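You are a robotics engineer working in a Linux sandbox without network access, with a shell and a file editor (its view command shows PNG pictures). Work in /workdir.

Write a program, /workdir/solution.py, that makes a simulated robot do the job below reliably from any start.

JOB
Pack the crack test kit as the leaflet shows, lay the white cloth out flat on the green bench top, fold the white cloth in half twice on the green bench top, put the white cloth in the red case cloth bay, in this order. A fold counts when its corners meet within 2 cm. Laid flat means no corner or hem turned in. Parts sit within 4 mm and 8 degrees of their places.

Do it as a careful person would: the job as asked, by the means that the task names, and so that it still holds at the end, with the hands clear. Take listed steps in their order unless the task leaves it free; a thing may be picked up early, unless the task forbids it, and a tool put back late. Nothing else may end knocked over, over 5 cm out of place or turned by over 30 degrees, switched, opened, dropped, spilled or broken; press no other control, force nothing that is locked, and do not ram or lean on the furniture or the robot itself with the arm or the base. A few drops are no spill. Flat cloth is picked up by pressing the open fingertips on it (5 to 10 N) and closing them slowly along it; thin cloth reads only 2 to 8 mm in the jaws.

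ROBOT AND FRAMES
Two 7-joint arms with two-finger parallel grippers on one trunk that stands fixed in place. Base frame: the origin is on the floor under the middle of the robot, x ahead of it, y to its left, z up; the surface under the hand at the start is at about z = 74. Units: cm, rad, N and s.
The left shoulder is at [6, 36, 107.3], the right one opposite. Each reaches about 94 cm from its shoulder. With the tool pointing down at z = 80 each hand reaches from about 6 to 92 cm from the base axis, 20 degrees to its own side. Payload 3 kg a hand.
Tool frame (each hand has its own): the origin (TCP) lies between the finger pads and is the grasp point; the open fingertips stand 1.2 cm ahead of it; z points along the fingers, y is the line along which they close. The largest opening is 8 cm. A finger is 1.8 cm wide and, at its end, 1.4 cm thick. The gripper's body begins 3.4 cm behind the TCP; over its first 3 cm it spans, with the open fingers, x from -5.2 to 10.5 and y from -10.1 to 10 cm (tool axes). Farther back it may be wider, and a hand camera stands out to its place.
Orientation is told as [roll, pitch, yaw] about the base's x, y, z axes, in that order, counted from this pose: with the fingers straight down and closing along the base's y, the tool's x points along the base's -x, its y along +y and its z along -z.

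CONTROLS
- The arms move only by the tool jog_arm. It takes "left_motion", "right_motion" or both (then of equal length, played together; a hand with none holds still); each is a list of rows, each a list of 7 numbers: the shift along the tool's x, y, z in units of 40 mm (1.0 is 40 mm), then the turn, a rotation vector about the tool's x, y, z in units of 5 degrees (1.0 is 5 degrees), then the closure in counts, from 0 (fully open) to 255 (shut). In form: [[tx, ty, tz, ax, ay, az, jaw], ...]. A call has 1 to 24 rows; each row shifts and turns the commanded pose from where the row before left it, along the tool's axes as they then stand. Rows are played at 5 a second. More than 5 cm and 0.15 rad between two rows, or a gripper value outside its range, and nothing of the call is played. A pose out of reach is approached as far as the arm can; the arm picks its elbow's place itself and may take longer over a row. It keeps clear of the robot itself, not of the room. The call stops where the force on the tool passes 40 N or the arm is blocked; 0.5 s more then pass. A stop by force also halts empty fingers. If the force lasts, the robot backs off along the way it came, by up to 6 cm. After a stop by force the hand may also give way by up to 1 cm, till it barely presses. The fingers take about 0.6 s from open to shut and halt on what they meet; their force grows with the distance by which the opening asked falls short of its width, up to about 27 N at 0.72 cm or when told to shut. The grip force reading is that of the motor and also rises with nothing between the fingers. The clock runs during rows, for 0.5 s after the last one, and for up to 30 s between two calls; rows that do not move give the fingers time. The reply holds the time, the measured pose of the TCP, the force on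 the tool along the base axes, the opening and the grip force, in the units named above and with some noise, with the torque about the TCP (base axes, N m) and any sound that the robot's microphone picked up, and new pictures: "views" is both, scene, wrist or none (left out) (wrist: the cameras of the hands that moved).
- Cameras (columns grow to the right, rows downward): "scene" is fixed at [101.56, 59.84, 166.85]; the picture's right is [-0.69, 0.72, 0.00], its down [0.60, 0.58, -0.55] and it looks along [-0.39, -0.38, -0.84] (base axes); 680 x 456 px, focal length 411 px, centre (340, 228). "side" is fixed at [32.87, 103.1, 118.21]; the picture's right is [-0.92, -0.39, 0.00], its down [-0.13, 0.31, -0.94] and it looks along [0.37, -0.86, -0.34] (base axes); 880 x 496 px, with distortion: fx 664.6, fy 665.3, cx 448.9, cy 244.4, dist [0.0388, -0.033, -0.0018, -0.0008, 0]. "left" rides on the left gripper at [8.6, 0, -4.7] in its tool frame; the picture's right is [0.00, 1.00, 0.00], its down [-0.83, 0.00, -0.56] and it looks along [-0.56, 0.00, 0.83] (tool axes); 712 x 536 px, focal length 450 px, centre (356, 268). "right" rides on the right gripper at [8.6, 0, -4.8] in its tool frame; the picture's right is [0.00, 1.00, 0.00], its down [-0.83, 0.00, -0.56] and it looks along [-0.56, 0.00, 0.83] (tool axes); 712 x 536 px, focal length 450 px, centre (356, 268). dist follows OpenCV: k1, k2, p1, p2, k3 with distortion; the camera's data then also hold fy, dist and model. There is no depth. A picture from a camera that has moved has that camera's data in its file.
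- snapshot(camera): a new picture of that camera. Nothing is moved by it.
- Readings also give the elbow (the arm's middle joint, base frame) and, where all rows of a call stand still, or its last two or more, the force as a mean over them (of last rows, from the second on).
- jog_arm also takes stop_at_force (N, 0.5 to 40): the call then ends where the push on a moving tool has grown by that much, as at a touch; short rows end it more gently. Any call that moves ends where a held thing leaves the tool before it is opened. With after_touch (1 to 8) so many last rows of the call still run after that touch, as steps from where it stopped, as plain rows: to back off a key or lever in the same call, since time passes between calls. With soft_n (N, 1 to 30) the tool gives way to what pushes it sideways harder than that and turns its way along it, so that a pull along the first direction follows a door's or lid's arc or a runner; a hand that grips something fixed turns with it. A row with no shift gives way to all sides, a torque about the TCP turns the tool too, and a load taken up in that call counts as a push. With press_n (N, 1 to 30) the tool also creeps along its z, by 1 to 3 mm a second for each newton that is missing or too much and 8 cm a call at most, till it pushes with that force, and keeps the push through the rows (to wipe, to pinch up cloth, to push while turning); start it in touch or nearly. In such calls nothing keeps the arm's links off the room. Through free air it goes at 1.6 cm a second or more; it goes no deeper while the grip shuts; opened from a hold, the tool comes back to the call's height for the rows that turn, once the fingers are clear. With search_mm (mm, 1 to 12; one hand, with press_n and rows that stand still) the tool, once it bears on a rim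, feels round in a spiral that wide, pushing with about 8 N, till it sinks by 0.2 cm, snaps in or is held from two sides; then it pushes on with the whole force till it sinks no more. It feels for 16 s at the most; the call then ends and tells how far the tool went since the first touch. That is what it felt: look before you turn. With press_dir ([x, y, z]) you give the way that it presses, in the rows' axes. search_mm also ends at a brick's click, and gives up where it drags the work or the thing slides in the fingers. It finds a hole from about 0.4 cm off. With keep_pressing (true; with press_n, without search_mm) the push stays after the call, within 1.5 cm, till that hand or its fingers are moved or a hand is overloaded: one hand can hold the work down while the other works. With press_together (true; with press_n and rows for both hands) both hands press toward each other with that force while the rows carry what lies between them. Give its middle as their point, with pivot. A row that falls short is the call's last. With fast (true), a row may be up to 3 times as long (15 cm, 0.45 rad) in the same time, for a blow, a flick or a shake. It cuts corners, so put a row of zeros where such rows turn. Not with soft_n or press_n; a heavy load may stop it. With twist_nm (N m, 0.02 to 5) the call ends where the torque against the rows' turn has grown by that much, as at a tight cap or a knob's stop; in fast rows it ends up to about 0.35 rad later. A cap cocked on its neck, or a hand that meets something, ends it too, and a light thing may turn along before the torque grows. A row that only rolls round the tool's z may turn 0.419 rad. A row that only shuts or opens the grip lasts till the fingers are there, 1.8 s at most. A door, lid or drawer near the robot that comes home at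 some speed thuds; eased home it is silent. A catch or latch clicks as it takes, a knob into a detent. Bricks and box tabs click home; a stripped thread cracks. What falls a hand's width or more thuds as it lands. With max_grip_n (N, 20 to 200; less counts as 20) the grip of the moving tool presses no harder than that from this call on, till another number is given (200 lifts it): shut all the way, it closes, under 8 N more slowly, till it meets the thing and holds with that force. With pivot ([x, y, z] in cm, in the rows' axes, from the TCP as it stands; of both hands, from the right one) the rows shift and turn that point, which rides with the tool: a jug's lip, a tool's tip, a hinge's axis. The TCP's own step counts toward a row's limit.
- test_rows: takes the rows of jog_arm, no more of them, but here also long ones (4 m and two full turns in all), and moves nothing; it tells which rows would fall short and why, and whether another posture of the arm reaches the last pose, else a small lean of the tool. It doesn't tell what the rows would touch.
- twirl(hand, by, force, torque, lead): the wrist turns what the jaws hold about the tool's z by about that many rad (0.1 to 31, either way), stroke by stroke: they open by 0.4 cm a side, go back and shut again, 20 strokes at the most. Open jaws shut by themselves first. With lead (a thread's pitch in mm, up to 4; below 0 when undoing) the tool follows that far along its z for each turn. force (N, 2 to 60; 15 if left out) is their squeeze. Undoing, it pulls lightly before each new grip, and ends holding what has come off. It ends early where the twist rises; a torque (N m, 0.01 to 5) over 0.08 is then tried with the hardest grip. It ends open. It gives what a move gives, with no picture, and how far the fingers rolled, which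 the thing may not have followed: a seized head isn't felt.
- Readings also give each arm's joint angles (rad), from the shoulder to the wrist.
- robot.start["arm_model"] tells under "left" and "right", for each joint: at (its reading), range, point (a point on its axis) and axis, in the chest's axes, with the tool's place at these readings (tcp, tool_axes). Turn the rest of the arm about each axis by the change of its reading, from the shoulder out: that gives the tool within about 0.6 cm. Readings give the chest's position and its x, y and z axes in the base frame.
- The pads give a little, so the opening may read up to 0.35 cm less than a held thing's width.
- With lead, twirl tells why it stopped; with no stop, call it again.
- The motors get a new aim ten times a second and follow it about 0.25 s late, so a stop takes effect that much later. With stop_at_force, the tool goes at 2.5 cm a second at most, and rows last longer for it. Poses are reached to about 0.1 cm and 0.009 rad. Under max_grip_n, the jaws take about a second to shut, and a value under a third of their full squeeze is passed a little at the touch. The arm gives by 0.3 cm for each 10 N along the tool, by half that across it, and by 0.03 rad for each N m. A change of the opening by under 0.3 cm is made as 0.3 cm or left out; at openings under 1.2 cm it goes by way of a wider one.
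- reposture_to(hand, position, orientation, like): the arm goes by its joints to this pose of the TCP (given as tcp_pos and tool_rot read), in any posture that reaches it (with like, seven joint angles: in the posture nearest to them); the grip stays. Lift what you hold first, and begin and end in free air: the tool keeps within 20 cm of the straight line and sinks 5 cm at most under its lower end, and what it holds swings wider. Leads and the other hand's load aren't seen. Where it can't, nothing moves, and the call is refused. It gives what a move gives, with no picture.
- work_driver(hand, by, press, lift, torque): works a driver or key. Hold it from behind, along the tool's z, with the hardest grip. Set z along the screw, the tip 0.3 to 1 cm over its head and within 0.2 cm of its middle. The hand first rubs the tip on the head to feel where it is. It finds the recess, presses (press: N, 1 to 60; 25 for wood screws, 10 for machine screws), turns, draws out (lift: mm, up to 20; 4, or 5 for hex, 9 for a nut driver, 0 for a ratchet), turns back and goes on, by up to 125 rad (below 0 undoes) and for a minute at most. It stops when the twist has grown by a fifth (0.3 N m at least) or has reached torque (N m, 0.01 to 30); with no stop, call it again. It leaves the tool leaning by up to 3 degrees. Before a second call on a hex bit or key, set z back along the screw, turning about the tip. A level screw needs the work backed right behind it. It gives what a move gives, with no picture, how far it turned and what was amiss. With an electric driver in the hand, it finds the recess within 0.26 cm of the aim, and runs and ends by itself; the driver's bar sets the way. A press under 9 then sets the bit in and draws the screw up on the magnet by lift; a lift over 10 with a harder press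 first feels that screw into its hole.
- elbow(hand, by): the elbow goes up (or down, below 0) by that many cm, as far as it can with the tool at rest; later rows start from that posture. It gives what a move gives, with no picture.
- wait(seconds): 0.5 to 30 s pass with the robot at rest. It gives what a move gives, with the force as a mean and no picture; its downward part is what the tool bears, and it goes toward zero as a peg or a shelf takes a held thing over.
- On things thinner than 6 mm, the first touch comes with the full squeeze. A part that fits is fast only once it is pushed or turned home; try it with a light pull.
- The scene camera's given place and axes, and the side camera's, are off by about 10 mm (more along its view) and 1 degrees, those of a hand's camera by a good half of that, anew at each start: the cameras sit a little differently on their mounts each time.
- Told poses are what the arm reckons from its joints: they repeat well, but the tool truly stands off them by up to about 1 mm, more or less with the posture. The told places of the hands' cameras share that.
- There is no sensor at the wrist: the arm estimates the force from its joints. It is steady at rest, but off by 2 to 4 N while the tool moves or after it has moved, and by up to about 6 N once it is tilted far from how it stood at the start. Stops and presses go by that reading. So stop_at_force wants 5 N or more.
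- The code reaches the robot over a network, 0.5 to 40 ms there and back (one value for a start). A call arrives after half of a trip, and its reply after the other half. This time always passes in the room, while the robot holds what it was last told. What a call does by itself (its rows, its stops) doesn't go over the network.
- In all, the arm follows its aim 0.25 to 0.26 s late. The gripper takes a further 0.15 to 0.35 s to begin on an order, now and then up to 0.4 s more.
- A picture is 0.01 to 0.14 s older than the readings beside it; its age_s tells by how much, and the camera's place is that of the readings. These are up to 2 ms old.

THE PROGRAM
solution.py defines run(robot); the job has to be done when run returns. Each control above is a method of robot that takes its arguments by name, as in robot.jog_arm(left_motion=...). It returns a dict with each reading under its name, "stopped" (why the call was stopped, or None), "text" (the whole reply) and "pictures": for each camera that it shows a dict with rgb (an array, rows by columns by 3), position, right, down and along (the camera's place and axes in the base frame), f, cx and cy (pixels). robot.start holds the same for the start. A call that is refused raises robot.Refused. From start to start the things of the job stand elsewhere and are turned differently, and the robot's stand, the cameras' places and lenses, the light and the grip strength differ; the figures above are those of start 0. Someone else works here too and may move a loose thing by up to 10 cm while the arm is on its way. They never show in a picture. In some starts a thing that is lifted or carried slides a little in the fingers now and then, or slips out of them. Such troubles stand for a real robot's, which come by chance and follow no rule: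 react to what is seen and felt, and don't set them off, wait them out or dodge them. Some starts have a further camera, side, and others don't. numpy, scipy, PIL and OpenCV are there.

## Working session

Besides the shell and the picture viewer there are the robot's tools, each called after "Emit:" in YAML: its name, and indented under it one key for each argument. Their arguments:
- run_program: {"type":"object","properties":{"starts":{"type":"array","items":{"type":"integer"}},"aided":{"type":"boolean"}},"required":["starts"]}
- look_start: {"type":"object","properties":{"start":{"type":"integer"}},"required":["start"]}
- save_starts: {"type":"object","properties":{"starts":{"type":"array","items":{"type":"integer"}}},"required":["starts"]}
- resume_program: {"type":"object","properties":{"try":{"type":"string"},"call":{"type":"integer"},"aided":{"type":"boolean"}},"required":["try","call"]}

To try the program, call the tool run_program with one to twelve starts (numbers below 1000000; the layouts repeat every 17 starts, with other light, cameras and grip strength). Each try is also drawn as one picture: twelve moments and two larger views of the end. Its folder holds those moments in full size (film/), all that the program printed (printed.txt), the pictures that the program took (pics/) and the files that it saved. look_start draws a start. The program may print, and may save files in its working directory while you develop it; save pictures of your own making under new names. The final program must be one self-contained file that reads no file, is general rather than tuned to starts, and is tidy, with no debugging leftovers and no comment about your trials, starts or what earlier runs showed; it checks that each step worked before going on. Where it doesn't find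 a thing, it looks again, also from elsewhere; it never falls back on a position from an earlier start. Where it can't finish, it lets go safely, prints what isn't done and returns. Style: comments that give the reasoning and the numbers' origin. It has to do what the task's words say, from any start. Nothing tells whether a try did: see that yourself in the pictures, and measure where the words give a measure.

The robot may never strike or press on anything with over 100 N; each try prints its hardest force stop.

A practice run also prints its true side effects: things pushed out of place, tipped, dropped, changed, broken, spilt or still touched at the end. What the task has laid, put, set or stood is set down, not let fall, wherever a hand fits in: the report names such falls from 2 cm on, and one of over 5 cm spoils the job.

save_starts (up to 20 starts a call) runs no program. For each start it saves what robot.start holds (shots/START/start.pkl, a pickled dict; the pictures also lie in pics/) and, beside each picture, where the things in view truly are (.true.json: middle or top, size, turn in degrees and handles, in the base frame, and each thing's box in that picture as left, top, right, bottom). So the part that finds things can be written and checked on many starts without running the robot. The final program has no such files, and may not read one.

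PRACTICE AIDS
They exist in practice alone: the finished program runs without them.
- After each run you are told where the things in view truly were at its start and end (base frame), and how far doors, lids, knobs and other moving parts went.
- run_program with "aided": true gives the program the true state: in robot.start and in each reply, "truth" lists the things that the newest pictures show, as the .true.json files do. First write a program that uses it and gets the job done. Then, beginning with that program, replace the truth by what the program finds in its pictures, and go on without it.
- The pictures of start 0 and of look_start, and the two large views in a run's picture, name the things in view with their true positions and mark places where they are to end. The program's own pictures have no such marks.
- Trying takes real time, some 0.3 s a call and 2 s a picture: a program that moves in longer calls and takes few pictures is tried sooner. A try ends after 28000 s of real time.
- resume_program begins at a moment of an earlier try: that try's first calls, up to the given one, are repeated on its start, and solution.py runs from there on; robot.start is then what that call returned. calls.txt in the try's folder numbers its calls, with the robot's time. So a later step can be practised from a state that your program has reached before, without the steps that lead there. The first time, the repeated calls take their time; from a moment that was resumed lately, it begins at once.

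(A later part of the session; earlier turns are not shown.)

```bash
cd /workdir && wc -l dev/*.py && cat dev/m8_cloth.py
```

```text
    45 dev/base.py
    23 dev/e_fold1.py
    33 dev/e_lay.py
    27 dev/e_mid.py
    38 dev/e_wipe.py
    27 dev/e_xfold.py
    47 dev/geom.py
    12 dev/logs.py
   171 dev/m1_motion.py
   112 dev/m2_room.py
   169 dev/m3_vision.py
   324 dev/m4_things.py
   152 dev/m5_place.py
   323 dev/m6_pack.py
   127 dev/m7_sheet.py
   584 dev/m8_cloth.py
    21 dev/o1.py
    16 dev/o2.py
    29 dev/o3.py
    43 dev/o4.py
    31 dev/o5.py
    25 dev/o6.py
    47 dev/off.py
    35 dev/offcal.py
    43 dev/t1.py
    13 dev/t2.py
    57 dev/t_log.py
    32 dev/t_pack.py
    98 dev/t_pack2.py
    92 dev/t_util.py
    15 dev/test_plan.py
    15 dev/x1.py
    46 dev/x_util.py
  2872 total


# ---------------------------------------------------------------- handling the cloth

class Mishap(Exception):
    """The cloth has got away, or an arm was stopped while it held it."""


TOUCH_Z = BENCH_Z + FINGERTIP + 0.3
HOVER_Z = 88.0
# Where the right hand's camera looks for the cloth, from the case's middle.
CLOTH_VIEWS = [(4, -58), (4, -80), (4, -36), (22, -58)]


def see_cloth(w, hand="right", near=None, distance=50):
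    """Looks where the cloth should be, then from other headings and places till all of it is seen."""
    low, high = (w.near_edge + 0.4, w.case.middle[1] - 98.5), (w.near_edge + 60.5, w.case.middle[1] + 10)
    views, places = [], [w.case.xy(offset) for offset in CLOTH_VIEWS]
    xy = places.pop(0) if near is None else near
    for yaw in (0.0, 0.7, -0.7, 0.0, 0.7, -0.7):
        views.append(w.look_at(hand, xy, distance, yaw))
        sheet = Sheet(views, low, high, BENCH_Z + 0.3, [w.case.footprint] + w.leaflet[:1])
        if sheet.whole:
            return sheet
        hand, distance, xy = "right", 50, sheet.middle if sheet.found or not places else places.pop(0)
    raise Unfinished("the cloth is not to be seen")


def leaned(pose, toward):
    """The pose with the fingers swung toward a level vector, by its length in rad."""
    axes = Rotation.from_rotvec(np.cross(at(toward, 0), UP)).as_matrix() @ pose.axes
    roll, pitch, yaw = Rotation.from_matrix(axes @ TOOL_DOWN).as_euler("xyz")
    return pose.but(yaw=pose.yaw + wrap(yaw - pose.yaw), tilt=-pitch, roll=roll)


def within_reach(hand, pose):
    """The pose with the fingers swung outward where the arm is too short, and inward where it is too close."""
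    outward = unit(pose.p[:2] - SHOULDER[hand][:2])
    options = [leaned(pose, outward * lean) for lean in sorted(np.arange(-0.7, 0.46, 0.05), key=abs)]
    return options[np.argmax(np.minimum(Postures(hand, options).elbow_spare, 0.5))]


def level_reach(hand, pose):
    """The same by tilting as far as that will do, so that both fingertips stay equally high."""
    options = [pose.but(tilt=pose.tilt + tilt) for tilt in np.arange(0, 0.46, 0.05)]
    return within_reach(hand, options[np.argmax(np.minimum(Postures(hand, options).elbow_spare, 0.7))])


def facing(middle, z, span, angle=0.0, lean=0.0, splay=0.0, turns=(0.0, 0.0), reach=within_reach):
    """Both hands shut, span apart and facing each other, the fingers closing along the heading angle.
    They lean toward that heading, are splayed so that the wrists stand apart, and turned each by its own."""
    poses = {}
    for hand, side, turn in zip(HANDS, (1, -1), turns):
        pose = Pose(at(middle + side * span / 2 * left_of(heading(angle)), z), angle - side * math.pi / 2 + turn, splay, gap=0.0)
        poses[hand] = reach(hand, leaned(pose, lean * heading(angle)))
    return poses


def opened(poses, gap):
    return {hand: pose.but(gap=gap) for hand, pose in poses.items()}


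def shifted(poses, by):
    return {hand: pose.moved(np.array(by)) for hand, pose in poses.items()}


def paths(stations):
    return {hand: [poses[hand] for poses in stations] for hand in stations[0]}


def carry(w, stations, step, **options):
    """Takes the hands that hold the cloth through these poses."""
    stopped = w.arms.play(paths(stations), step=step, **options)
    if (stopped and "stop_at_force" not in options) or min(map(w.arms.width, stations[0])) < 0.05:
        raise Mishap(stopped)
    return stopped


def close_up(w, view, xy, z=BENCH_Z + 0.2):
    """The cloth within 7 cm of xy."""
    return Sheet([view], np.maximum(xy - 7, (w.near_edge + 0.3, -999)), xy + 7, z)


def hover(w, sheet, poses):
    """Brings the hands over these poses. Returns what each sees of the cloth under it, or None where
    one was stopped or the cloth has been moved since it was seen."""
    for hand in HANDS:
        if hand not in poses or w.arms.twist(hand) > 1.0:
            w.park(hand)
    for hand in reversed(HANDS):
        if hand in poses and w.travel(hand, poses[hand].at_height(HOVER_Z)):
            return None
    seen, spots = {}, sheet.inner_spots(1.0)
    for hand, pose in poses.items():
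        view, near = w.look(hand), spots[np.linalg.norm(spots - pose.p[:2], axis=1) < 18]
        if view.read(view.project(np.c_[near, np.full(len(near), BENCH_Z + 0.3)]), "bench").sum() > 12:
            return None
        seen[hand] = close_up(w, view, pose.p[:2])
    return seen


def press(w, poses, force):
    """Sets the fingertips on the cloth. The push takes about 2 s to build up; before that the pads slide."""
    arms = w.arms
    if arms.play({hand: [pose.moved(UP * 2.4)] for hand, pose in poses.items()}):
        return False
    arms.play({hand: [pose.moved(UP * 0.6)] for hand, pose in poses.items()}, step=0.7)
    return not arms.play({hand: [arms.aim[hand]] * 13 for hand in poses}, press_n=force)


def withdraw(w, hands):
    w.arms.play({hand: [w.arms.aim[hand].at_height(max(w.arms.aim[hand].p[2], HOVER_Z))] for hand in hands})


def slide(w, sheet, hand, pose, shift, turn):
    """Slides the cloth under the fingertips. It grips itself better than the bench, so its layers keep together."""
    if hover(w, sheet, {hand: pose}) and press(w, {hand: pose}, 6):
        start = w.arms.aim[hand]
        w.arms.move(hand, start.but(p=start.p + at(shift, 0), yaw=start.yaw + turn), step=1.0, turn=0.1, press_n=6)
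    withdraw(w, [hand])


def unpinch(w, poses, shifts=None):
    """Sets pinched cloth down and opens the fingers while they press on it, which draws the pleat flat."""
    arms, shifts = w.arms, shifts or dict.fromkeys(poses, np.zeros(3))
    arms.play({hand: [pose.moved(UP * 0.2).but(gap=0.0)] for hand, pose in poses.items()}, step=0.7)
    start = {hand: arms.aim[hand] for hand in poses}
    opening = [0] * 6 + [0.4, 0.6, 0.8] + [1] * 7
    arms.play({hand: [start[hand].moved(way * shifts[hand]).but(gap=share * pose.gap) for share, way in zip(opening, np.clip(np.arange(-6, 10) / 7, 0, 1))]
               for hand, pose in poses.items()}, step=9.0, press_n=6)
    withdraw(w, poses)


def pinch(w, poses, force):
    """Pinches up the cloth, with one hand or both. Returns the hands that missed it; if any did, it is left lying."""
    arms = w.arms
    if not press(w, poses, force):
        withdraw(w, poses)
        return list(poses)
    for _ in range(3):
        # A pleat that buckles between the pads reads as a thing that left them, which ends the call.
        gaps = list(np.arange(max(arms.aim[hand].gap for hand in poses) - 0.5, 1.7, -1.0)) + [0.0, 0.0]
        stopped = arms.play({hand: [arms.aim[hand].but(gap=min(gap, arms.aim[hand].gap)) for gap in gaps] for hand in poses}, press_n=force)
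        if not stopped or "40 N" in stopped:
            break
        for hand in poses:
            arms.aim[hand] = arms.aim[hand].but(gap=arms.width(hand))
    arms.play({hand: [arms.aim[hand].at_height(TOUCH_Z + 2.3).but(gap=0.0)] for hand in poses}, step=1.0)
    missed = [hand for hand in poses if arms.width(hand) < 0.08]
    if missed:
        unpinch(w, poses)
    return missed


def drop_over_bench(w):
    """After a mishap: what still hangs in a hand is brought over the bench and laid down drawn out."""
    arms, middle = w.arms, np.array([w.near_edge + 12, w.case.middle[1] - 50])
    holding = [hand for hand in HANDS if arms.width(hand) > 0.05 and arms.aim[hand].gap == 0]
    for hand in HANDS:
        if hand not in holding:
            arms.set_gap(hand, 8.0)
            w.park(hand)
    if len(holding) == 2:
        span = np.linalg.norm(arms.aim["left"].p - arms.aim["right"].p)
        stations = [facing(middle, 114, span), facing(middle + [22, 0], TOUCH_Z + 2, span)]
    else:
        stations = [{hand: within_reach(hand, arms.aim[hand].but(p=at(xy, z), tilt=0.0, roll=0.0)) for hand in holding}
                    for xy, z in ((arms.aim[holding[0]].p, 114), (middle, 120), (middle + [22, 8], TOUCH_Z + 2))] if holding else []
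    if holding:
        arms.play(paths(stations), step=2.0)
        arms.play({hand: [arms.aim[hand].but(gap=8.0)] for hand in holding})
        withdraw(w, holding)


# ---------------------------------------------------------------- laying it flat

# Rumpled cloth buckles between fingers 3 cm apart, which fit on a narrow strip; flat cloth needs 5 cm.
NARROW, WIDE = 3.0, 5.0


def corner_pinch(corner, partner, diagonal, gap):
    """The pinch on a corner, facing the other corner. It closes along the diagonal or along the side hem;
    a corner that will not buckle one way does so the other. The outer pad stands on the very corner."""
    shared, side = sorted(corner.legs, key=lambda leg: -leg @ (partner.xy - corner.xy))
    inward = unit(side + shared) if diagonal else side
    across = left_of(inward) * np.sign(left_of(inward) @ shared)
    depth = (1.3 if diagonal else 0.9) + gap / 2 + 0.4 * (gap - NARROW)
    return Pose(at(corner.xy + depth * inward + (0 if diagonal else 1.1) * across, TOUCH_Z), bearing_of(across), gap=gap)


def usable(w, hand, poses, spare, room):
    postures = Postures(hand, poses)
    return (postures.spare > spare) & (postures.clearance(w.obstacles()) > room)


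def slid(xy, centre, shift, turn):
    return centre + shift + (xy - centre) @ turn_z(turn)[:2, :2].T


def plan_pinches(w, sheet, pair, styles):
    """The least slide of the cloth after which the hands can pinch this pair of corners, left and right.
    Returns (cost, shift, turn, the pinches as the cloth now lies), or None."""
    line = bearing_of(pair[0].xy - pair[1].xy) - math.pi / 2
    if abs(wrap(line)) > 2.0:
        # More than one slide can turn: the cloth gets a quarter turn where there is room for it.
        return 10 + 30 * abs(wrap(line)), np.array([w.near_edge + 27, w.case.middle[1] - 50]) - sheet.middle, -math.copysign(1.5, wrap(line)), None
    pinches = {hand: corner_pinch(corner, partner, *styles[hand]) for hand, corner, partner in zip(HANDS, pair, pair[::-1])}
    spots, moves = sheet.inner_spots(0.3)[::5], []
    for turn in np.arange(-4, 5) * 0.35:
        # Hands on a line more than 0.9 rad from the shoulders' line would cross the arms.
        if abs(wrap(line + turn)) < 0.9:
            shifts = lattice(np.arange(-30, 31, 2.0), np.arange(-36, 45, 2.0))
            places = slid(spots, sheet.middle, shifts[:, None], turn)
            on_bench = (places[..., 0] > w.near_edge) & (places[..., 0] < w.near_edge + 61) & (places[..., 1] > w.case.middle[1] - 99)
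            places = np.concatenate([places, np.full(places.shape[:2] + (1,), BENCH_Z)], -1)
            free = np.min([column.distance(places).min(1) for column in [w.case.footprint] + w.leaflet[:1]], axis=0) > 2
            moves += [(np.linalg.norm(shift) + 30 * abs(turn), shift, turn) for shift, fine in zip(shifts, free & (on_bench.mean(1) > 0.9))
                      if fine or not (turn or shift.any())]
    moves.sort(key=lambda move: move[0])
    for first in range(0, len(moves), 200):
        some = moves[first:first + 200]
        # A slide aims well inside the limits, since it is not exact.
        slack, fine = np.array([1.5 * (cost > 0) for cost, _, _ in some]), True
        for hand, side in zip(HANDS, (1, -1)):
            pose = pinches[hand]
            poses = [pose.but(p=at(slid(pose.p[:2], sheet.middle, shift, turn), TOUCH_Z), yaw=wrap(pose.yaw + turn + side * math.pi / 2) - side * math.pi / 2)
                     for _, shift, turn in some]
            fine &= usable(w, hand, poses, 0.5 + slack, 0.5 + slack * 0.5) & (np.array([q.p[0] for q in poses]) > w.near_edge + 3 + slack)
        if fine.any():
            return (*some[fine.argmax()], pinches)
    return None


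def plan_lift(w, sheet, shunned, styles):
    """Chooses two corners that seem to share a hem; those near the shunned spots have been tried in vain.
    They are to lie on the cloth's far side: taken from the near side, their tips would end turned over."""
    corners, pairs = sheet.corners()[:6], []
    for a in corners:
        for b in corners:
            line = b.xy - a.xy
            astray = sum(1 - max(leg @ unit(line) * way for leg in corner.legs) for corner, way in ((a, 1), (b, -1)))
            if 14 < np.linalg.norm(line) < CLOTH_SIDE + 1.5 and (a.xy - sheet.middle) @ left_of(line) > 0:
                vain = sum(np.linalg.norm(corner.xy - xy) < 3 for corner in (a, b) for xy in shunned)
                pairs.append((a.doubt + b.doubt + 2 * astray + 0.3 * vain, (a, b)))
    best = None
    for doubt, pair in sorted(pairs, key=lambda option: option[0]):
        if best and doubt > best[0]:
            break
        plan = plan_pinches(w, sheet, pair, styles)
        if plan and (not best or doubt + 0.02 * plan[0] < best[0]):
            best = (doubt + 0.02 * plan[0], *plan[1:])
    if not best:
        raise Unfinished("no two corners of the cloth can be got at")
    return best[1:]


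def slide_whole(w, sheet, shift, turn):
    """Slides the cloth by a spot on its leading side, so that it is pulled rather than pushed."""
    spots = sheet.inner_spots(2.0)
    lead = sheet.middle + 10 * unit(shift) / (1 + 5 * abs(turn))
    spots, options = spots[np.argsort(np.linalg.norm(spots - lead, axis=1))[:60]], []
    for hand in HANDS:
        starts = [Pose(at(xy, TOUCH_Z), yaw, gap=7.0) for xy in spots for yaw in np.arange(-1.8, 1.81, 0.3)]
        ends = [q.but(p=at(slid(q.p[:2], sheet.middle, shift, turn), TOUCH_Z), yaw=q.yaw + turn) for q in starts]
        tips = np.array([[q.p[:2] + side * 4.2 * left_of(heading(q.yaw)) for side in (-1, 1)] for q in starts])
        fine = (sheet.read(sheet.depth, tips).min(1) > 1.5) & usable(w, hand, starts, 0.5, 0.5) & usable(w, hand, ends, 0.5, 0.5)
        options += [(np.linalg.norm(a.p[:2] - lead) + 2 * (hand == "left"), hand, a, b)
                    for a, b, ok in zip(starts, ends, fine) if ok and b.p[0] > w.near_edge + 6]
    if not options:
        raise Unfinished("no hand can slide the cloth")
    _, hand, start, end = min(options, key=lambda option: option[0])
    slide(w, sheet, hand, start, (end.p - start.p)[:2], turn)


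def laying_place(w, turns):
    """Where the middle of the held hem is to land. It lies as far left as case and leaflet allow, for the left
    arm's reach, and 34 cm from the bench's edge, or as near to that as the arms reach with fingers almost upright."""
< truncated lines 313-358 >
..."over", HANDS)
    carry(w, [landing(-1.6, 0.9, 0.45), landing(-1.4, 0.5, 0.0)], 0.8)
    peek(w, "down", HANDS)
    unpinch(w, {hand: pose.but(gap=styles[hand][1] + 0.6) for hand, pose in landing(-1.4, 0, 0).items()},
            {hand: at((styles[hand][1] / 2 + 3) * outward[hand], 0) for hand in HANDS})
    return np.array([edge + end - 13, y])


def is_flat(sheet):
    """The hems are a little wavy and the corners round; a tip that is turned in blunts its corner by 1.3 cm or more."""
    short, _, blunt = sheet.misfit(0.0, CLOTH_SIDE, CLOTH_SIDE)
    return sheet.area > 0.965 * CLOTH_SIDE ** 2 and short < 1.2 and blunt < 1.05


def overhangs(w, sheet):
    return (sheet.outline[:, 0] < w.near_edge + 0.9).sum() * CELL > 4


def lay_flat(w):
    """Returns the cloth as seen lying flat."""
    near, shunned, styles, just_spread = None, [], {"left": (True, NARROW), "right": (False, NARROW)}, False
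    for _ in range(16):
        sheet = see_cloth(w, near=near)
        note_cloth("seen")
        if overhangs(w, sheet) and just_spread:
            shift, turn = np.array([max(w.near_edge + CLOTH_SIDE + 3 - sheet.outline[:, 0].max(), 3.0), 0.0]), 0.0
        elif is_flat(sheet):
            return sheet
        else:
            (shift, turn, pinches), just_spread = plan_lift(w, sheet, shunned, styles), False
        near = sheet.middle + shift
        if turn or shift.any():
            slide_whole(w, sheet, shift, turn)
            continue
        pinches = {hand: pose.but(yaw=wrap(pose.yaw + side * math.pi / 2) - side * math.pi / 2) for (hand, pose), side in zip(pinches.items(), (1, -1))}
        if hover(w, sheet, pinches):
            missed = pinch(w, pinches, 12 if any(gap == WIDE for _, gap in styles.values()) else 7)
            for hand in missed:
                diagonal, gap = styles[hand]
                shunned.append(pinches[hand].p[:2])
                styles[hand] = (diagonal != (gap == WIDE), WIDE)
            if not missed:
                near, shunned, styles, just_spread = spread(w, styles), [], dict.fromkeys(HANDS, (True, WIDE)), True
    raise Unfinished("the cloth does not lie flat")


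# ---------------------------------------------------------------- folding

def pinch_middle_line(w, sheet):
    """Pinches both ends of the flat cloth's middle line. Returns whether both hands hold it."""
    corners, angle = sheet.quad(0.0)
    near_left, near_right, far_right, far_left = corners
    ahead, inward = heading(angle), -left_of(heading(angle))
    spots = {"left": (near_left + far_left) / 2 + 1.6 * inward, "right": (near_right + far_right) / 2 - 1.6 * inward}
    poses = {hand: level_reach(hand, Pose(at(spots[hand], TOUCH_Z), angle - side * math.pi / 2, gap=WIDE)) for hand, side in zip(HANDS, (1, -1))}
    seen = hover(w, sheet, poses)
    if not seen:
        return False
    # A stripe marks the middle line better than the outline does. Its middle is half way along a blue hem,
    # and 0.6 cm past half way along a plain one, counted from that hem's blue end.
    blue = [sheet.read(sheet.blue, np.linspace(a, b, 40)[4:-4] + STRIPE / 2 * left_of(unit(b - a))).mean() for a, b in zip(corners, np.roll(corners, -1, 0))]
    for hand, side in zip(HANDS, (1, -1)):
        plain = side * (blue[3] - blue[1]) < 0
        error = seen[hand].stripe(spots[hand] + 0.4 * side * inward, ahead) + math.copysign(0.6 * plain, blue[2] - blue[0])
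        poses[hand] = poses[hand].moved(at(error * ahead, 0))
    return not pinch(w, poses, 12)


def fold_to_strip(w, sheet):
    """The cloth is lifted by its middle line, so that the halves hang with their corners together, and wiped
    over the bench's edge. Returns the strip as seen, its crease on the far side."""
    arms, edge, y = w.arms, w.near_edge, w.case.middle[1] - 45
    for _ in range(4):
        if pinch_middle_line(w, sheet):
            break
        sheet = see_cloth(w, near=sheet.middle)
        if not is_flat(sheet):
            raise Mishap("the cloth no longer lies flat")
    else:
        raise Mishap("the first fold was not pinched")
    left, right = (arms.aim[hand].p[:2] for hand in HANDS)
    span = np.linalg.norm(left - right)
    # Fingers that point back let the cloth trail without a kink, and keep the wrists off the shoulders.
    end = min(28.0, 70.0 - edge)
    way = [facing(np.array([edge + x, y]), z, span, lean=-0.4)
           for x, z in ((-1.7, 95), (-1.7, 83), (3.8, 77.5), (18, 76.9), (end, 76.9), (end + 3, 77.2), (end + 5, 79.4))]
    carry(w, [facing((left + right) / 2, 95, span, bearing_of(left - right) - math.pi / 2), way[0]], 2.0)
    carry(w, way[1:5], 1.5)
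    # The pinched ridge is let go and pushed over by the rear fingers.
    arms.play(paths([opened(poses, 2.6) for poses in (way[4], way[4], way[5], way[6])]), step=0.8)
    withdraw(w, HANDS)
    return see_cloth(w, near=np.array([edge + 20, y]), distance=42)


# In the second fold the hands stand 1.7 cm inside the strip's sides, splayed so that the wrists clear each other.
INSET = 1.7
SPAN = CLOTH_SIDE / 2 - 2 * INSET
SPLAY = 0.2


def over_strip(corner, angle, ahead, z, lean=0.0):
    """Both hands over the strip that runs from this near right corner toward the heading angle."""
    middle = corner + ahead * heading(angle) + CLOTH_SIDE / 4 * left_of(heading(angle))
    return facing(middle, z, SPAN, angle, lean, SPLAY, reach=level_reach)


def folding_margin(w, corner, angle):
    """The least margin, in cm, for folding the strip that lies there: the arms' reach and room, and the bench's edge."""
    stations = paths([over_strip(corner, angle, ahead, z) for ahead, z in ((34, TOUCH_Z), (20, 86), (-3, 77))])
    margins = [corner[0] - CLOTH_SIDE / 2 * max(math.sin(angle), 0) - w.near_edge]
    for hand, poses in stations.items():
        postures = Postures(hand, poses)
        margins += [*postures.spare[:2], postures.elbow_spare[2] - 1, *postures.clearance(w.obstacles())]
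    return min(margins) - 3 * (max(poses[0].tilt for poses in stations.values()) - SPLAY)


def folding_place(w):
    """Where the strip's near right corner is to lie, and its heading. Where the left arm is too short for
    a strip that points straight ahead, it points to the left."""
    options = [(np.array([w.near_edge + x, w.case.middle[1] - y]), angle) for angle in (0.0, 0.25, 0.5)
               for x in np.arange(2 + 18 * angle, 17, 2.0) for y in np.arange(47, 56, 2.0) + 28 * angle]
    return max(options, key=lambda option: min(folding_margin(w, *option), 2.2) - option[1])


def pinch_end(w, sheet, angle, way, outer, inner, force):
    """Pinches both layers of the strip's far (way 1) or near (-1) end, the pads so far from that end.
    Returns whether both hands hold it."""
    out, right, depth = way * heading(angle), -left_of(heading(angle)), (inner + outer) / 2
    corner = sheet.quad(angle)[0][2 if way > 0 else 1]
    poses = opened(over_strip(corner, angle, -way * depth, TOUCH_Z), inner - outer - 1.4)
    seen = hover(w, sheet, poses)
    if not seen:
        return False
    sideways = seen["right"].edge(corner - depth * out, right)
    for hand, pose in poses.items():
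        poses[hand] = pose.moved(at(seen[hand].edge(pose.p[:2] + depth * out + (hand == "left") * right, out) * out + sideways * right, 0))
    note_cloth("before")
    return not pinch(w, poses, force) and both_layers(w, poses, way)


def see_near_end(w, corner, angle):
    """The near right corner and the heading of the strip that lies under the hands, as their cameras see it."""
    ahead, left = heading(angle), left_of(heading(angle))
    seen = {hand: close_up(w, w.look(hand), corner + across * left) for hand, across in zip(HANDS, (14, 2))}
    ends = {hand: -seen[hand].edge(corner + across * left, -ahead) for hand, across in zip(HANDS, (14, 2))}
    corner = corner + ends["right"] * ahead
    corner = corner - seen["right"].edge(corner + 1.5 * ahead, -left) * left
    note("near end", corner, angle, ends); note_cloth("near end")
    return corner, angle + np.clip((ends["right"] - ends["left"]) / 12, -0.05, 0.05)


def fold_to_square(w, sheet):
    """The strip is turned to point away from the robot, and its far end is brought over to the near one.
    Returns the square as seen, the second crease on the far side and the first on the left."""
    arms, (place, wanted), angle = w.arms, folding_place(w), -math.pi / 2
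    plans = iter(VAR["end"])
    for _ in range(7):
        corners, angle = sheet.quad(angle)
        middle = corners.mean(0)
        if abs(angle - wanted) > 0.12 or np.linalg.norm(corners[1] - place) > 3 or folding_margin(w, corners[1], angle) < min(0.3, folding_margin(w, place, wanted) - 0.7):
            goal = place + turn_z(wanted)[:2, :2] @ (CLOTH_SIDE / 2, np.linalg.norm(corners[0] + corners[3] - corners[1] - corners[2]) / 4)
            slide(w, sheet, "right", Pose(at(middle, TOUCH_Z), angle + math.pi / 2), goal - middle, wanted - angle)
            middle, angle = goal, wanted
        else:
            way, outer, inner, force = plan = next(plans)
            note("plan", plan)
            if pinch_end(w, sheet, angle, *plan):
                break
        sheet = see_cloth(w, near=middle, distance=44)
    else:
        raise Mishap("the second fold was not pinched")
    gap = inner - outer - 1.4
    if way < 0:
        length, y = CLOTH_SIDE - inner, w.case.middle[1] - 51
        edge, low = np.array([w.near_edge, y]), BENCH_Z + FINGERTIP
        carry(w, [over_strip(corners[1], angle, 8, low + 14)] + [over_strip(edge, 0.0, x, low + z) for x, z in ((-3.2, length + 2.5), (-3.2, length - 3.5))], 2.2)
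        peek(w, "hanging")
        corner = np.array([max(w.near_edge + 3.5, 40.0), y])
        carry(w, [over_strip(edge, 0.0, x, low + z) for x, z in ((10, length - 5), (20, 14))] + [over_strip(corner, 0.0, length - 5, low + 7.5)], 1.8)
        peek(w, "laid")
        carry(w, [over_strip(corner, 0.0, x, low + z) for x, z in ((19, 9), (inner + 4, 7.5))], 1.5)
        corner, angle = see_near_end(w, corner, 0.0)
        corner = corner + 0.3 * left_of(heading(angle))
        if outer > 0:
            carry(w, [over_strip(corner, angle, inner - 0.7 + back, z, lean) for back, z, lean in ((-1.0, 79.4, -0.45), (0.2, 77.2, -0.45))], 0.8)
            peek(w, "landed")
            carry(w, [over_strip(corner, angle, inner - 0.7, 76.4)], 0.8)
            unpinch(w, opened(over_strip(corner, angle, inner - 0.7, TOUCH_Z + 0.3), gap + 0.6), dict.fromkeys(HANDS, at(-(gap / 2 + 0.3) * heading(angle), 0)))
        else:
            carry(w, [over_strip(corner, angle, inner - 0.7 + back, z, -0.5) for back, z in ((1.5, 80.5), (1.2, 78.6))], 0.8)
            peek(w, "landed")
            arms.play(paths([opened(over_strip(corner, angle, inner + 0.5, 78.6, -0.5), opening) for opening in (1.5, 3.0, 5.0)]))
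            peek(w, "opened")
            arms.play(paths([opened(over_strip(corner, angle, inner - 1, 78.0, -0.2), 8.0)]), step=0.8)
            peek(w, "wide")
            withdraw(w, HANDS)
    else:
        # Pinching and lifting draw the strip on, so the near end is looked for anew from above it.
        corner = corners[1] + (gap / 2 + 0.5) * heading(angle)
        carry(w, [over_strip(corner, angle, ahead, z) for ahead, z in ((33.4 - inner, 83), (22, 86), (15, 85), (8.5, 82))], 1.8)
        corner, angle = see_near_end(w, corner, angle)
        # The upper corners are laid 0.3 cm inward, since the way into the bay draws the top layer outward.
        corner, landing = corner + 0.3 * left_of(heading(angle)), inner - 1
        carry(w, [over_strip(corner, angle, landing + back, z, 0.5) for back, z in ((4, 80.5), (2.4, 78.5), (0, 77.7))], 1.3)
        peek(w, "landed")
        # The pinched end stays turned back, but springs up as the fingers part. They get behind it and comb
        # it over, 0.6 cm above the layers; the left hand passes higher, over the bulge of the first crease.
        arms.play({hand: [arms.aim[hand].but(gap=2.6)] * 2 for hand in HANDS})
        peek(w, "opened")
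        comb = [opened(over_strip(corner, angle, landing + back, z, lean), 8.0) for back, z, lean in ((0.4, 78, 0.25), (0.4, 76.7, 0), (-10, 76.7, 0))]
        for poses in comb[1:]:
            poses["left"] = poses["left"].moved(UP * 0.8)
        arms.play(paths(comb), step=0.8)
        withdraw(w, HANDS)
    peek(w, "released")
    return see_cloth(w, near=corner + CLOTH_SIDE / 4 * (heading(angle) + left_of(heading(angle))), distance=36)


# ---------------------------------------------------------------- into the bay

def see_in_bay(w):
    views = [w.look_at("left", w.case.xy(Case.BAY), 36, yaw) for yaw in (0.0, -0.8)]
    return Sheet(views, w.case.middle - [21, 24], w.case.middle + [7.5, 21], Case.FLOOR + 0.7)


def put_in_bay(w, sheet):
    """Hanging from one point the square would fall into pleats. So it is turned with its second crease
    toward the case, taken by that crease and drawn low over the case's right wall."""
    arms, case, off = w.arms, w.case, VAR["off"]
    slant = max(off / 9.25 * 0.8, 0.08)
    way = [(-4.3 + off + (y - 11.6) * slant - 1.8 * min(1, (11.6 - y) / 14) * (off < 1), y, z) for y, z in ((-28, 78), (-20, 85), (-9, 85), (-2, 81.5), (5, 79), (11.6, 77.3))]
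    before, ahead, angle = case.xy((max(way[0][0] - off, -11.5), -38)), case.yaw + math.pi / 2, 0.0
    for gap, inside in [(4.2, 3.4)] * 4:
        corners, angle = sheet.quad(angle)
        middle = corners.mean(0)
        if np.linalg.norm(middle - before) > 3 or abs(angle - ahead) > 0.15:
            slide(w, sheet, "right", Pose(at(middle, TOUCH_Z + 0.3), angle), before - middle, ahead - angle)
            sheet, angle = see_cloth(w, "left", before, 36), ahead
            note_cloth("turned")
            corners, angle = sheet.quad(angle)
        # One finger stands on the bench as a wall; the other rolls the crease against it.
        crease = (corners[2] + corners[3]) / 2 - off * left_of(heading(angle))
        grasp = {"left": Pose(at(crease + (gap / 2 - inside) * heading(angle), TOUCH_Z + 0.3), angle - math.pi / 2, gap=gap)}
        if hover(w, sheet, grasp) and not pinch(w, grasp, 10):
            break
        sheet = see_cloth(w, "left", before, 36)
    else:
        raise Mishap("the crease was not pinched")
    carry(w, [{"left": Pose(at(case.xy((x, y)), z), case.yaw, gap=0.0)} for x, y, z in way], 1.2)
    arms.set_gap("left", 2.6)
    withdraw(w, ["left"])
    bay = case.xy(Case.BAY)
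    for _ in range(3):
        sheet = see_in_bay(w)
        if not sheet.found:
            break
        if (np.abs((sheet.outline - bay) @ turn_z(case.yaw)[:2, :2]) < Case.BAY_HALF).all():
            return sheet
        note_cloth("dropped")
        corners, angle = sheet.quad(ahead)
        slide(w, sheet, "left", Pose(at(corners.mean(0), TOUCH_Z + 0.6), angle - math.pi / 2), bay - corners.mean(0), ahead - angle)
    raise Unfinished("the cloth does not lie within the bay")
```

```bash
cd /workdir && cat dev/t1.py dev/t_log.py dev/x_util.py tools/ed.py tools/build.sh
```

```text
trace('calibrate', 'search_part', 'plan_transfer', 'find_in_fingers+', 'take', 'lower_into', 'transfer', 'is_there', 'find_again', 'Case.fitted', 'plan_lift', 'pinch', 'is_flat', 'Sheet.misfit', 'laying_place', 'slide+',
      'pinch_middle_line', 'pinch_end', 'folding_place', 'Sheet.edge', 'Sheet.stripe', 'turn_brush+')
VAR = {}
def note(*a): LOG.note(*a)
def corners_now():
    t = LOG.T.get('white cloth') or {}; return t, np.array(t.get('own_corners', np.zeros((4, 3))))
def cl(tag, line=True):
    t, c = corners_now()
    d = lambda i, j: np.linalg.norm(c[i, :2] - c[j, :2])
    m = {'flat': t.get('lies_open'), 'seen': t.get('lies_open'), 'strip': '%.1f/%.1f' % (d(0, 3), d(1, 2))}.get(tag, '%.1f' % max(d(i, j) for i in range(4) for j in range(4)))
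    LOG.note('CLOTH', tag, m, c.tolist(), t.get('lies_open'), t.get('top_z'))
    if line: LOG.line += ' %s %s' % (tag, m)
def note_cloth(tag): cl(tag, False)
def peek(w, tag, hands=('right',)):
    for h in hands: LOG.snapshot(camera=h)
    cl(tag, False)
def both_layers(w, poses, way):
    peek(w, 'pinched', HANDS); t, c = corners_now(); p = w.arms.aim['right'].p
    two = c[np.argsort(np.linalg.norm(c[:, :2] - p[:2], axis=1))[:2]]
    ok = two[:, 2].min() > 75.0 or (two[:, 2].min() > 74.4 and np.linalg.norm(two[0] - two[1]) < 1.8)
    LOG.note('LAYERS', ok, two - p, w.arms.width('left'), w.arms.width('right')); LOG.line += ' %s%s' % ('fn'[way < 0], '+' if ok else '-')
    if not ok: unpinch(w, poses)
    return ok
def choose(robot):
    import random
    r = random.Random(int(robot.start['pictures']['left']['rgb'].astype(np.int64).sum()))
    wide, wall = (-1, 1.6, 9.2, 20), (-1, -1.0, 7.4, 20)
    VAR.update({'end': r.choice([[(1, -1.0, 5.6, 20), (1, -1.0, 6.6, 20), wall, wide, wide], [(1, -1.0, 5.6, 20), wall, wide, wide], [wall, wide, wide], [wide] * 3, [wide] * 3]), 'off': r.choice([0.5, 2.5])})
    LOG.note('VAR', VAR); LOG.line = '%d %.1f ' % (len(VAR['end']) + (VAR['end'][0] == wall) * 10, VAR['off'])
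@logged
def run(robot):
    LOG.cap = 680; choose(robot)
    w = Workplace(robot); w.survey(); LOG.note('mounts', w.cameras['left'].mount, w.cameras['right'].mount)
    pack(w); LOG.line += 'packed %d' % LOG.t
    try:
        s = lay_flat(w); cl('flat')
        s = fold_to_strip(w, s); cl('strip'); s.misfit(0, 18.5, 37)
        s = fold_to_square(w, s); cl('square'); s.misfit(0, 18.5, 18.5)
        s = put_in_bay(w, s); cl('bay'); s.misfit(1.57, 18.5, 18.5)
    except Mishap as m:
        LOG.note('MISHAP', m); LOG.line += ' MISHAP'; drop_over_bench(w)
    for h in HANDS: w.park(h)


import pickle, traceback
class Logged:
    """dev only: logs every call; truth goes to the log and is hidden from the program"""
    def __init__(s, robot):
        s._r = robot; s.start = robot.start; s.Refused = robot.Refused; s.log = []; s.notes = []; s.T = {}; s.t = 0; s.cap = 1e9; s.line = ''; s.add('start', {}, robot.start)
    def add(s, name, k, r):
        e = {a: b for a, b in r.items() if a != 'pictures'}
        e['pictures'] = {c: {a: b for a, b in p.items() if a != 'rgb'} for c, p in (r.get('pictures') or {}).items()}
        s.log.append((name, k, e)); s.t = r.get('t', s.t)
        for t in r.get('truth') or []: s.T[t['name']] = t
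        if r.get('stopped'): s.note('STOP', r['stopped'][:200])
    def note(s, *a):
        with np.printoptions(precision=2, suppress=True, linewidth=200):
            s.notes.append('[%d %.0fs] ' % (len(s.log) - 1, s.t) + ' '.join('%.2f' % v if isinstance(v, float) else str(v) for v in a))
    def __getattr__(s, name):
        def f(**k):
            if s.t > s.cap: raise RuntimeError('cap')
            r = getattr(s._r, name)(**k); s.add(name, k, r); return r
        return f
    def save(s):
        pickle.dump(s.log, open('log.pkl', 'wb')); open('notes.txt', 'w').write('\n'.join(s.notes) + '\n')

LOG = None
def short(v):
    if isinstance(v, Part): return '%s%s%s' % (v.kind.name, np.round(v.foot, 2).tolist(), ('y%.2f' % v.yaw if v.kind.half_length else '') + ('' if v.axes[2, 2] > .999 else ' up%s' % np.round(v.axes[:, 2], 2).tolist()))
    if isinstance(v, Pose): return 'P%s y%.2f t%.2f r%.2f g%.1f' % (np.round(v.p, 1).tolist(), v.yaw, v.tilt, v.roll, v.gap)
    if isinstance(v, Case): return 'case%s %.3f' % (np.round(v.middle, 2).tolist(), v.yaw)
    if isinstance(v, Kind): return v.name
    if isinstance(v, (float, np.floating)): return '%.2f' % v
    if isinstance(v, np.ndarray): return str(np.round(v, 2).tolist()) if v.size <= 12 else 'arr'
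    if isinstance(v, (tuple, list)): return '(' + ' '.join(short(a) for a in v[:6]) + ')'
    if isinstance(v, dict): return '{' + ' '.join('%s:%s' % (a, short(b)) for a, b in v.items()) + '}'
    if isinstance(v, (str, bool, int, np.bool_, np.integer)) or v is None: return str(v)
    return getattr(v, 'brief', '-')

def traced(f, name, args=False):
    def g(*a, **k):
        r = f(*a, **k); LOG.note(name, short([x for x in a if short(x) != '-']) if args else '', '->', short(r)); return r
    return g

def trace(*names):
    for n in names:
        args = n.endswith('+'); n = n.rstrip('+')
        if '.' in n:
            c, m = n.split('.'); setattr(globals()[c], m, traced(getattr(globals()[c], m), n, args))
        else: globals()[n] = traced(globals()[n], n, args)

def logged(go):
    def run(robot):
        global LOG
        LOG = Logged(robot)
        try: go(LOG)
        except Exception: LOG.note(traceback.format_exc()); LOG.line += ' ' + traceback.format_exc().strip().split('\n')[-1][:90]
        finally: LOG.save(); print(LOG.line)
    return run

np.set_printoptions(precision=1, suppress=True, linewidth=200)
def truth(A, cam=None):
    if cam: LOG.snapshot(camera=cam)
    return np.array(LOG.T['white cloth']['own_corners'])
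def say(A, tag, cam=None):
    c = truth(A, cam); t = LOG.T['white cloth']
    print(len(LOG.log) - 1, tag, 'w', A.width('left'), A.width('right'), 'g', round(A.reply['left_grip_force']), round(A.reply['right_grip_force']), ' '.join(x + str(v) for x, v in zip('ABCD', c)), t['lies_open'], t['top_z'], (A.reply['stopped'] or '')[:90]); return c
def bare(robot, cx, cy):
    w = Workplace(robot); w.case = Case(np.array([cx, cy]), 0.0); w.near_edge = cx - 21.3; w.unknown = []
    w.pockets = dict(zip(('white can', 'red can', 'blue can'), Case.CAN_POCKETS), **Case.SMALL_POCKETS)
    w.parts = {k.name: w.home(k) for k in KINDS}
    w.leaflet = [Column(w.case.xy((30, 4)), BENCH_Z + 26.5, (10.0, 22.0))]
    return w
def touch(w, poses, force):
    A = w.arms
    for h in reversed(HANDS):
        if h in poses and np.linalg.norm(A.aim[h].p[:2] - poses[h].p[:2]) > 6: w.travel(h, poses[h].at_height(HOVER_Z))
    A.play({h: [q.at_height(TOUCH_Z + 2.6)] for h, q in poses.items()})
    A.play({h: [q.at_height(TOUCH_Z + 0.6)] for h, q in poses.items()}, step=0.7)
    A.play({h: [A.aim[h]] * 13 for h in poses}, press_n=force)
def shut(w, hands, force, to=0.0):
    A = w.arms
    for _ in range(3):
        g0 = max(A.aim[h].gap for h in hands); gaps = list(np.arange(g0 - 0.5, max(to, 1.2) + 0.2, -1.0)) + [to] * (2 if to == 0 else 1)
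        s = A.play({h: [A.aim[h].but(gap=min(g, A.aim[h].gap)) for g in gaps] for h in hands}, press_n=force)
        if not s or '40 N' in s: return s
        for h in hands: A.aim[h] = A.aim[h].but(gap=A.width(h))
def unpinch(w, poses):
    A = w.arms
    A.play({h: [q.at_height(TOUCH_Z + .2).but(gap=0.0)] for h, q in poses.items()}, step=0.7)
    A.play({h: [A.aim[h].but(gap=s * q.gap) for s in (0, 0, 0, 0, 0, 0.5, 1)] for h, q in poses.items()}, press_n=7)
    A.play({h: [A.aim[h].at_height(79)] for h in poses})
def drag(w, hand, pose, shift, turn):
    A = w.arms; w.park(OTHER[hand]); touch(w, {hand: pose}, 6); s = A.aim[hand]
    A.move(hand, s.but(p=s.p + at(shift, 0), yaw=s.yaw + turn), step=1.0, turn=0.1, press_n=6); withdraw(w, [hand])
def align_strip(w, to):
    """A,B on top; A,D near. Turns the strip along x, crease on the left"""
    A = w.arms; c = truth(A, 'right')[:, :2]; u = unit(c[1] + c[2] - c[0] - c[3]); mid = c.mean(0) + 9.25 * left_of(u); a = bearing_of(u)
    drag(w, 'right', Pose(at(mid, TOUCH_Z), a + math.pi / 2), to - mid, -a)
    w.look_at('right', to, 44, 0.0); return say(A, 'aligned', 'right')
def end_poses(c, far, d, gap, lean=0.0, z=TOUCH_Z, ins=(1.7, 1.7)):
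    c = c[:, :2]; u = unit(c[1] + c[2] - c[0] - c[3]); v = left_of(u); way = 1 if far else -1
    pair = c[[1, 2]] if far else c[[0, 3]]
    end = pair.mean(0); mid = end + (18.5 - ins[0] + ins[1]) / 2 * v - way * d * u
    return {h: q.but(gap=gap) for h, q in facing(mid, z, 18.5 - sum(ins), bearing_of(u), -way * lean).items()}, mid, bearing_of(u)
def sub(f,a,b,n=1):
    f=f if '/' in f else __import__('glob').glob('/workdir/dev/%s*.py'%f)[0]
    s=open(f).read(); assert s.count(a)>=1,(f,a); open(f,'w').write(s.replace(a,b) if n==0 else s.replace(a,b,n))
def between(f,a,b,new):
    f=f if '/' in f else __import__('glob').glob('/workdir/dev/%s*.py'%f)[0]
    s=open(f).read(); i=s.index(a); j=s.index(b,i) if b else len(s); open(f,'w').write(s[:i]+new+s[j:])
#!/bin/bash
cd /workdir; cat dev/m[0-9]*_*.py dev/t_log.py ${1:-dev/t1.py} > solution.py; python -m pyflakes solution.py 2>/dev/null | head; python -c "import solution"
```

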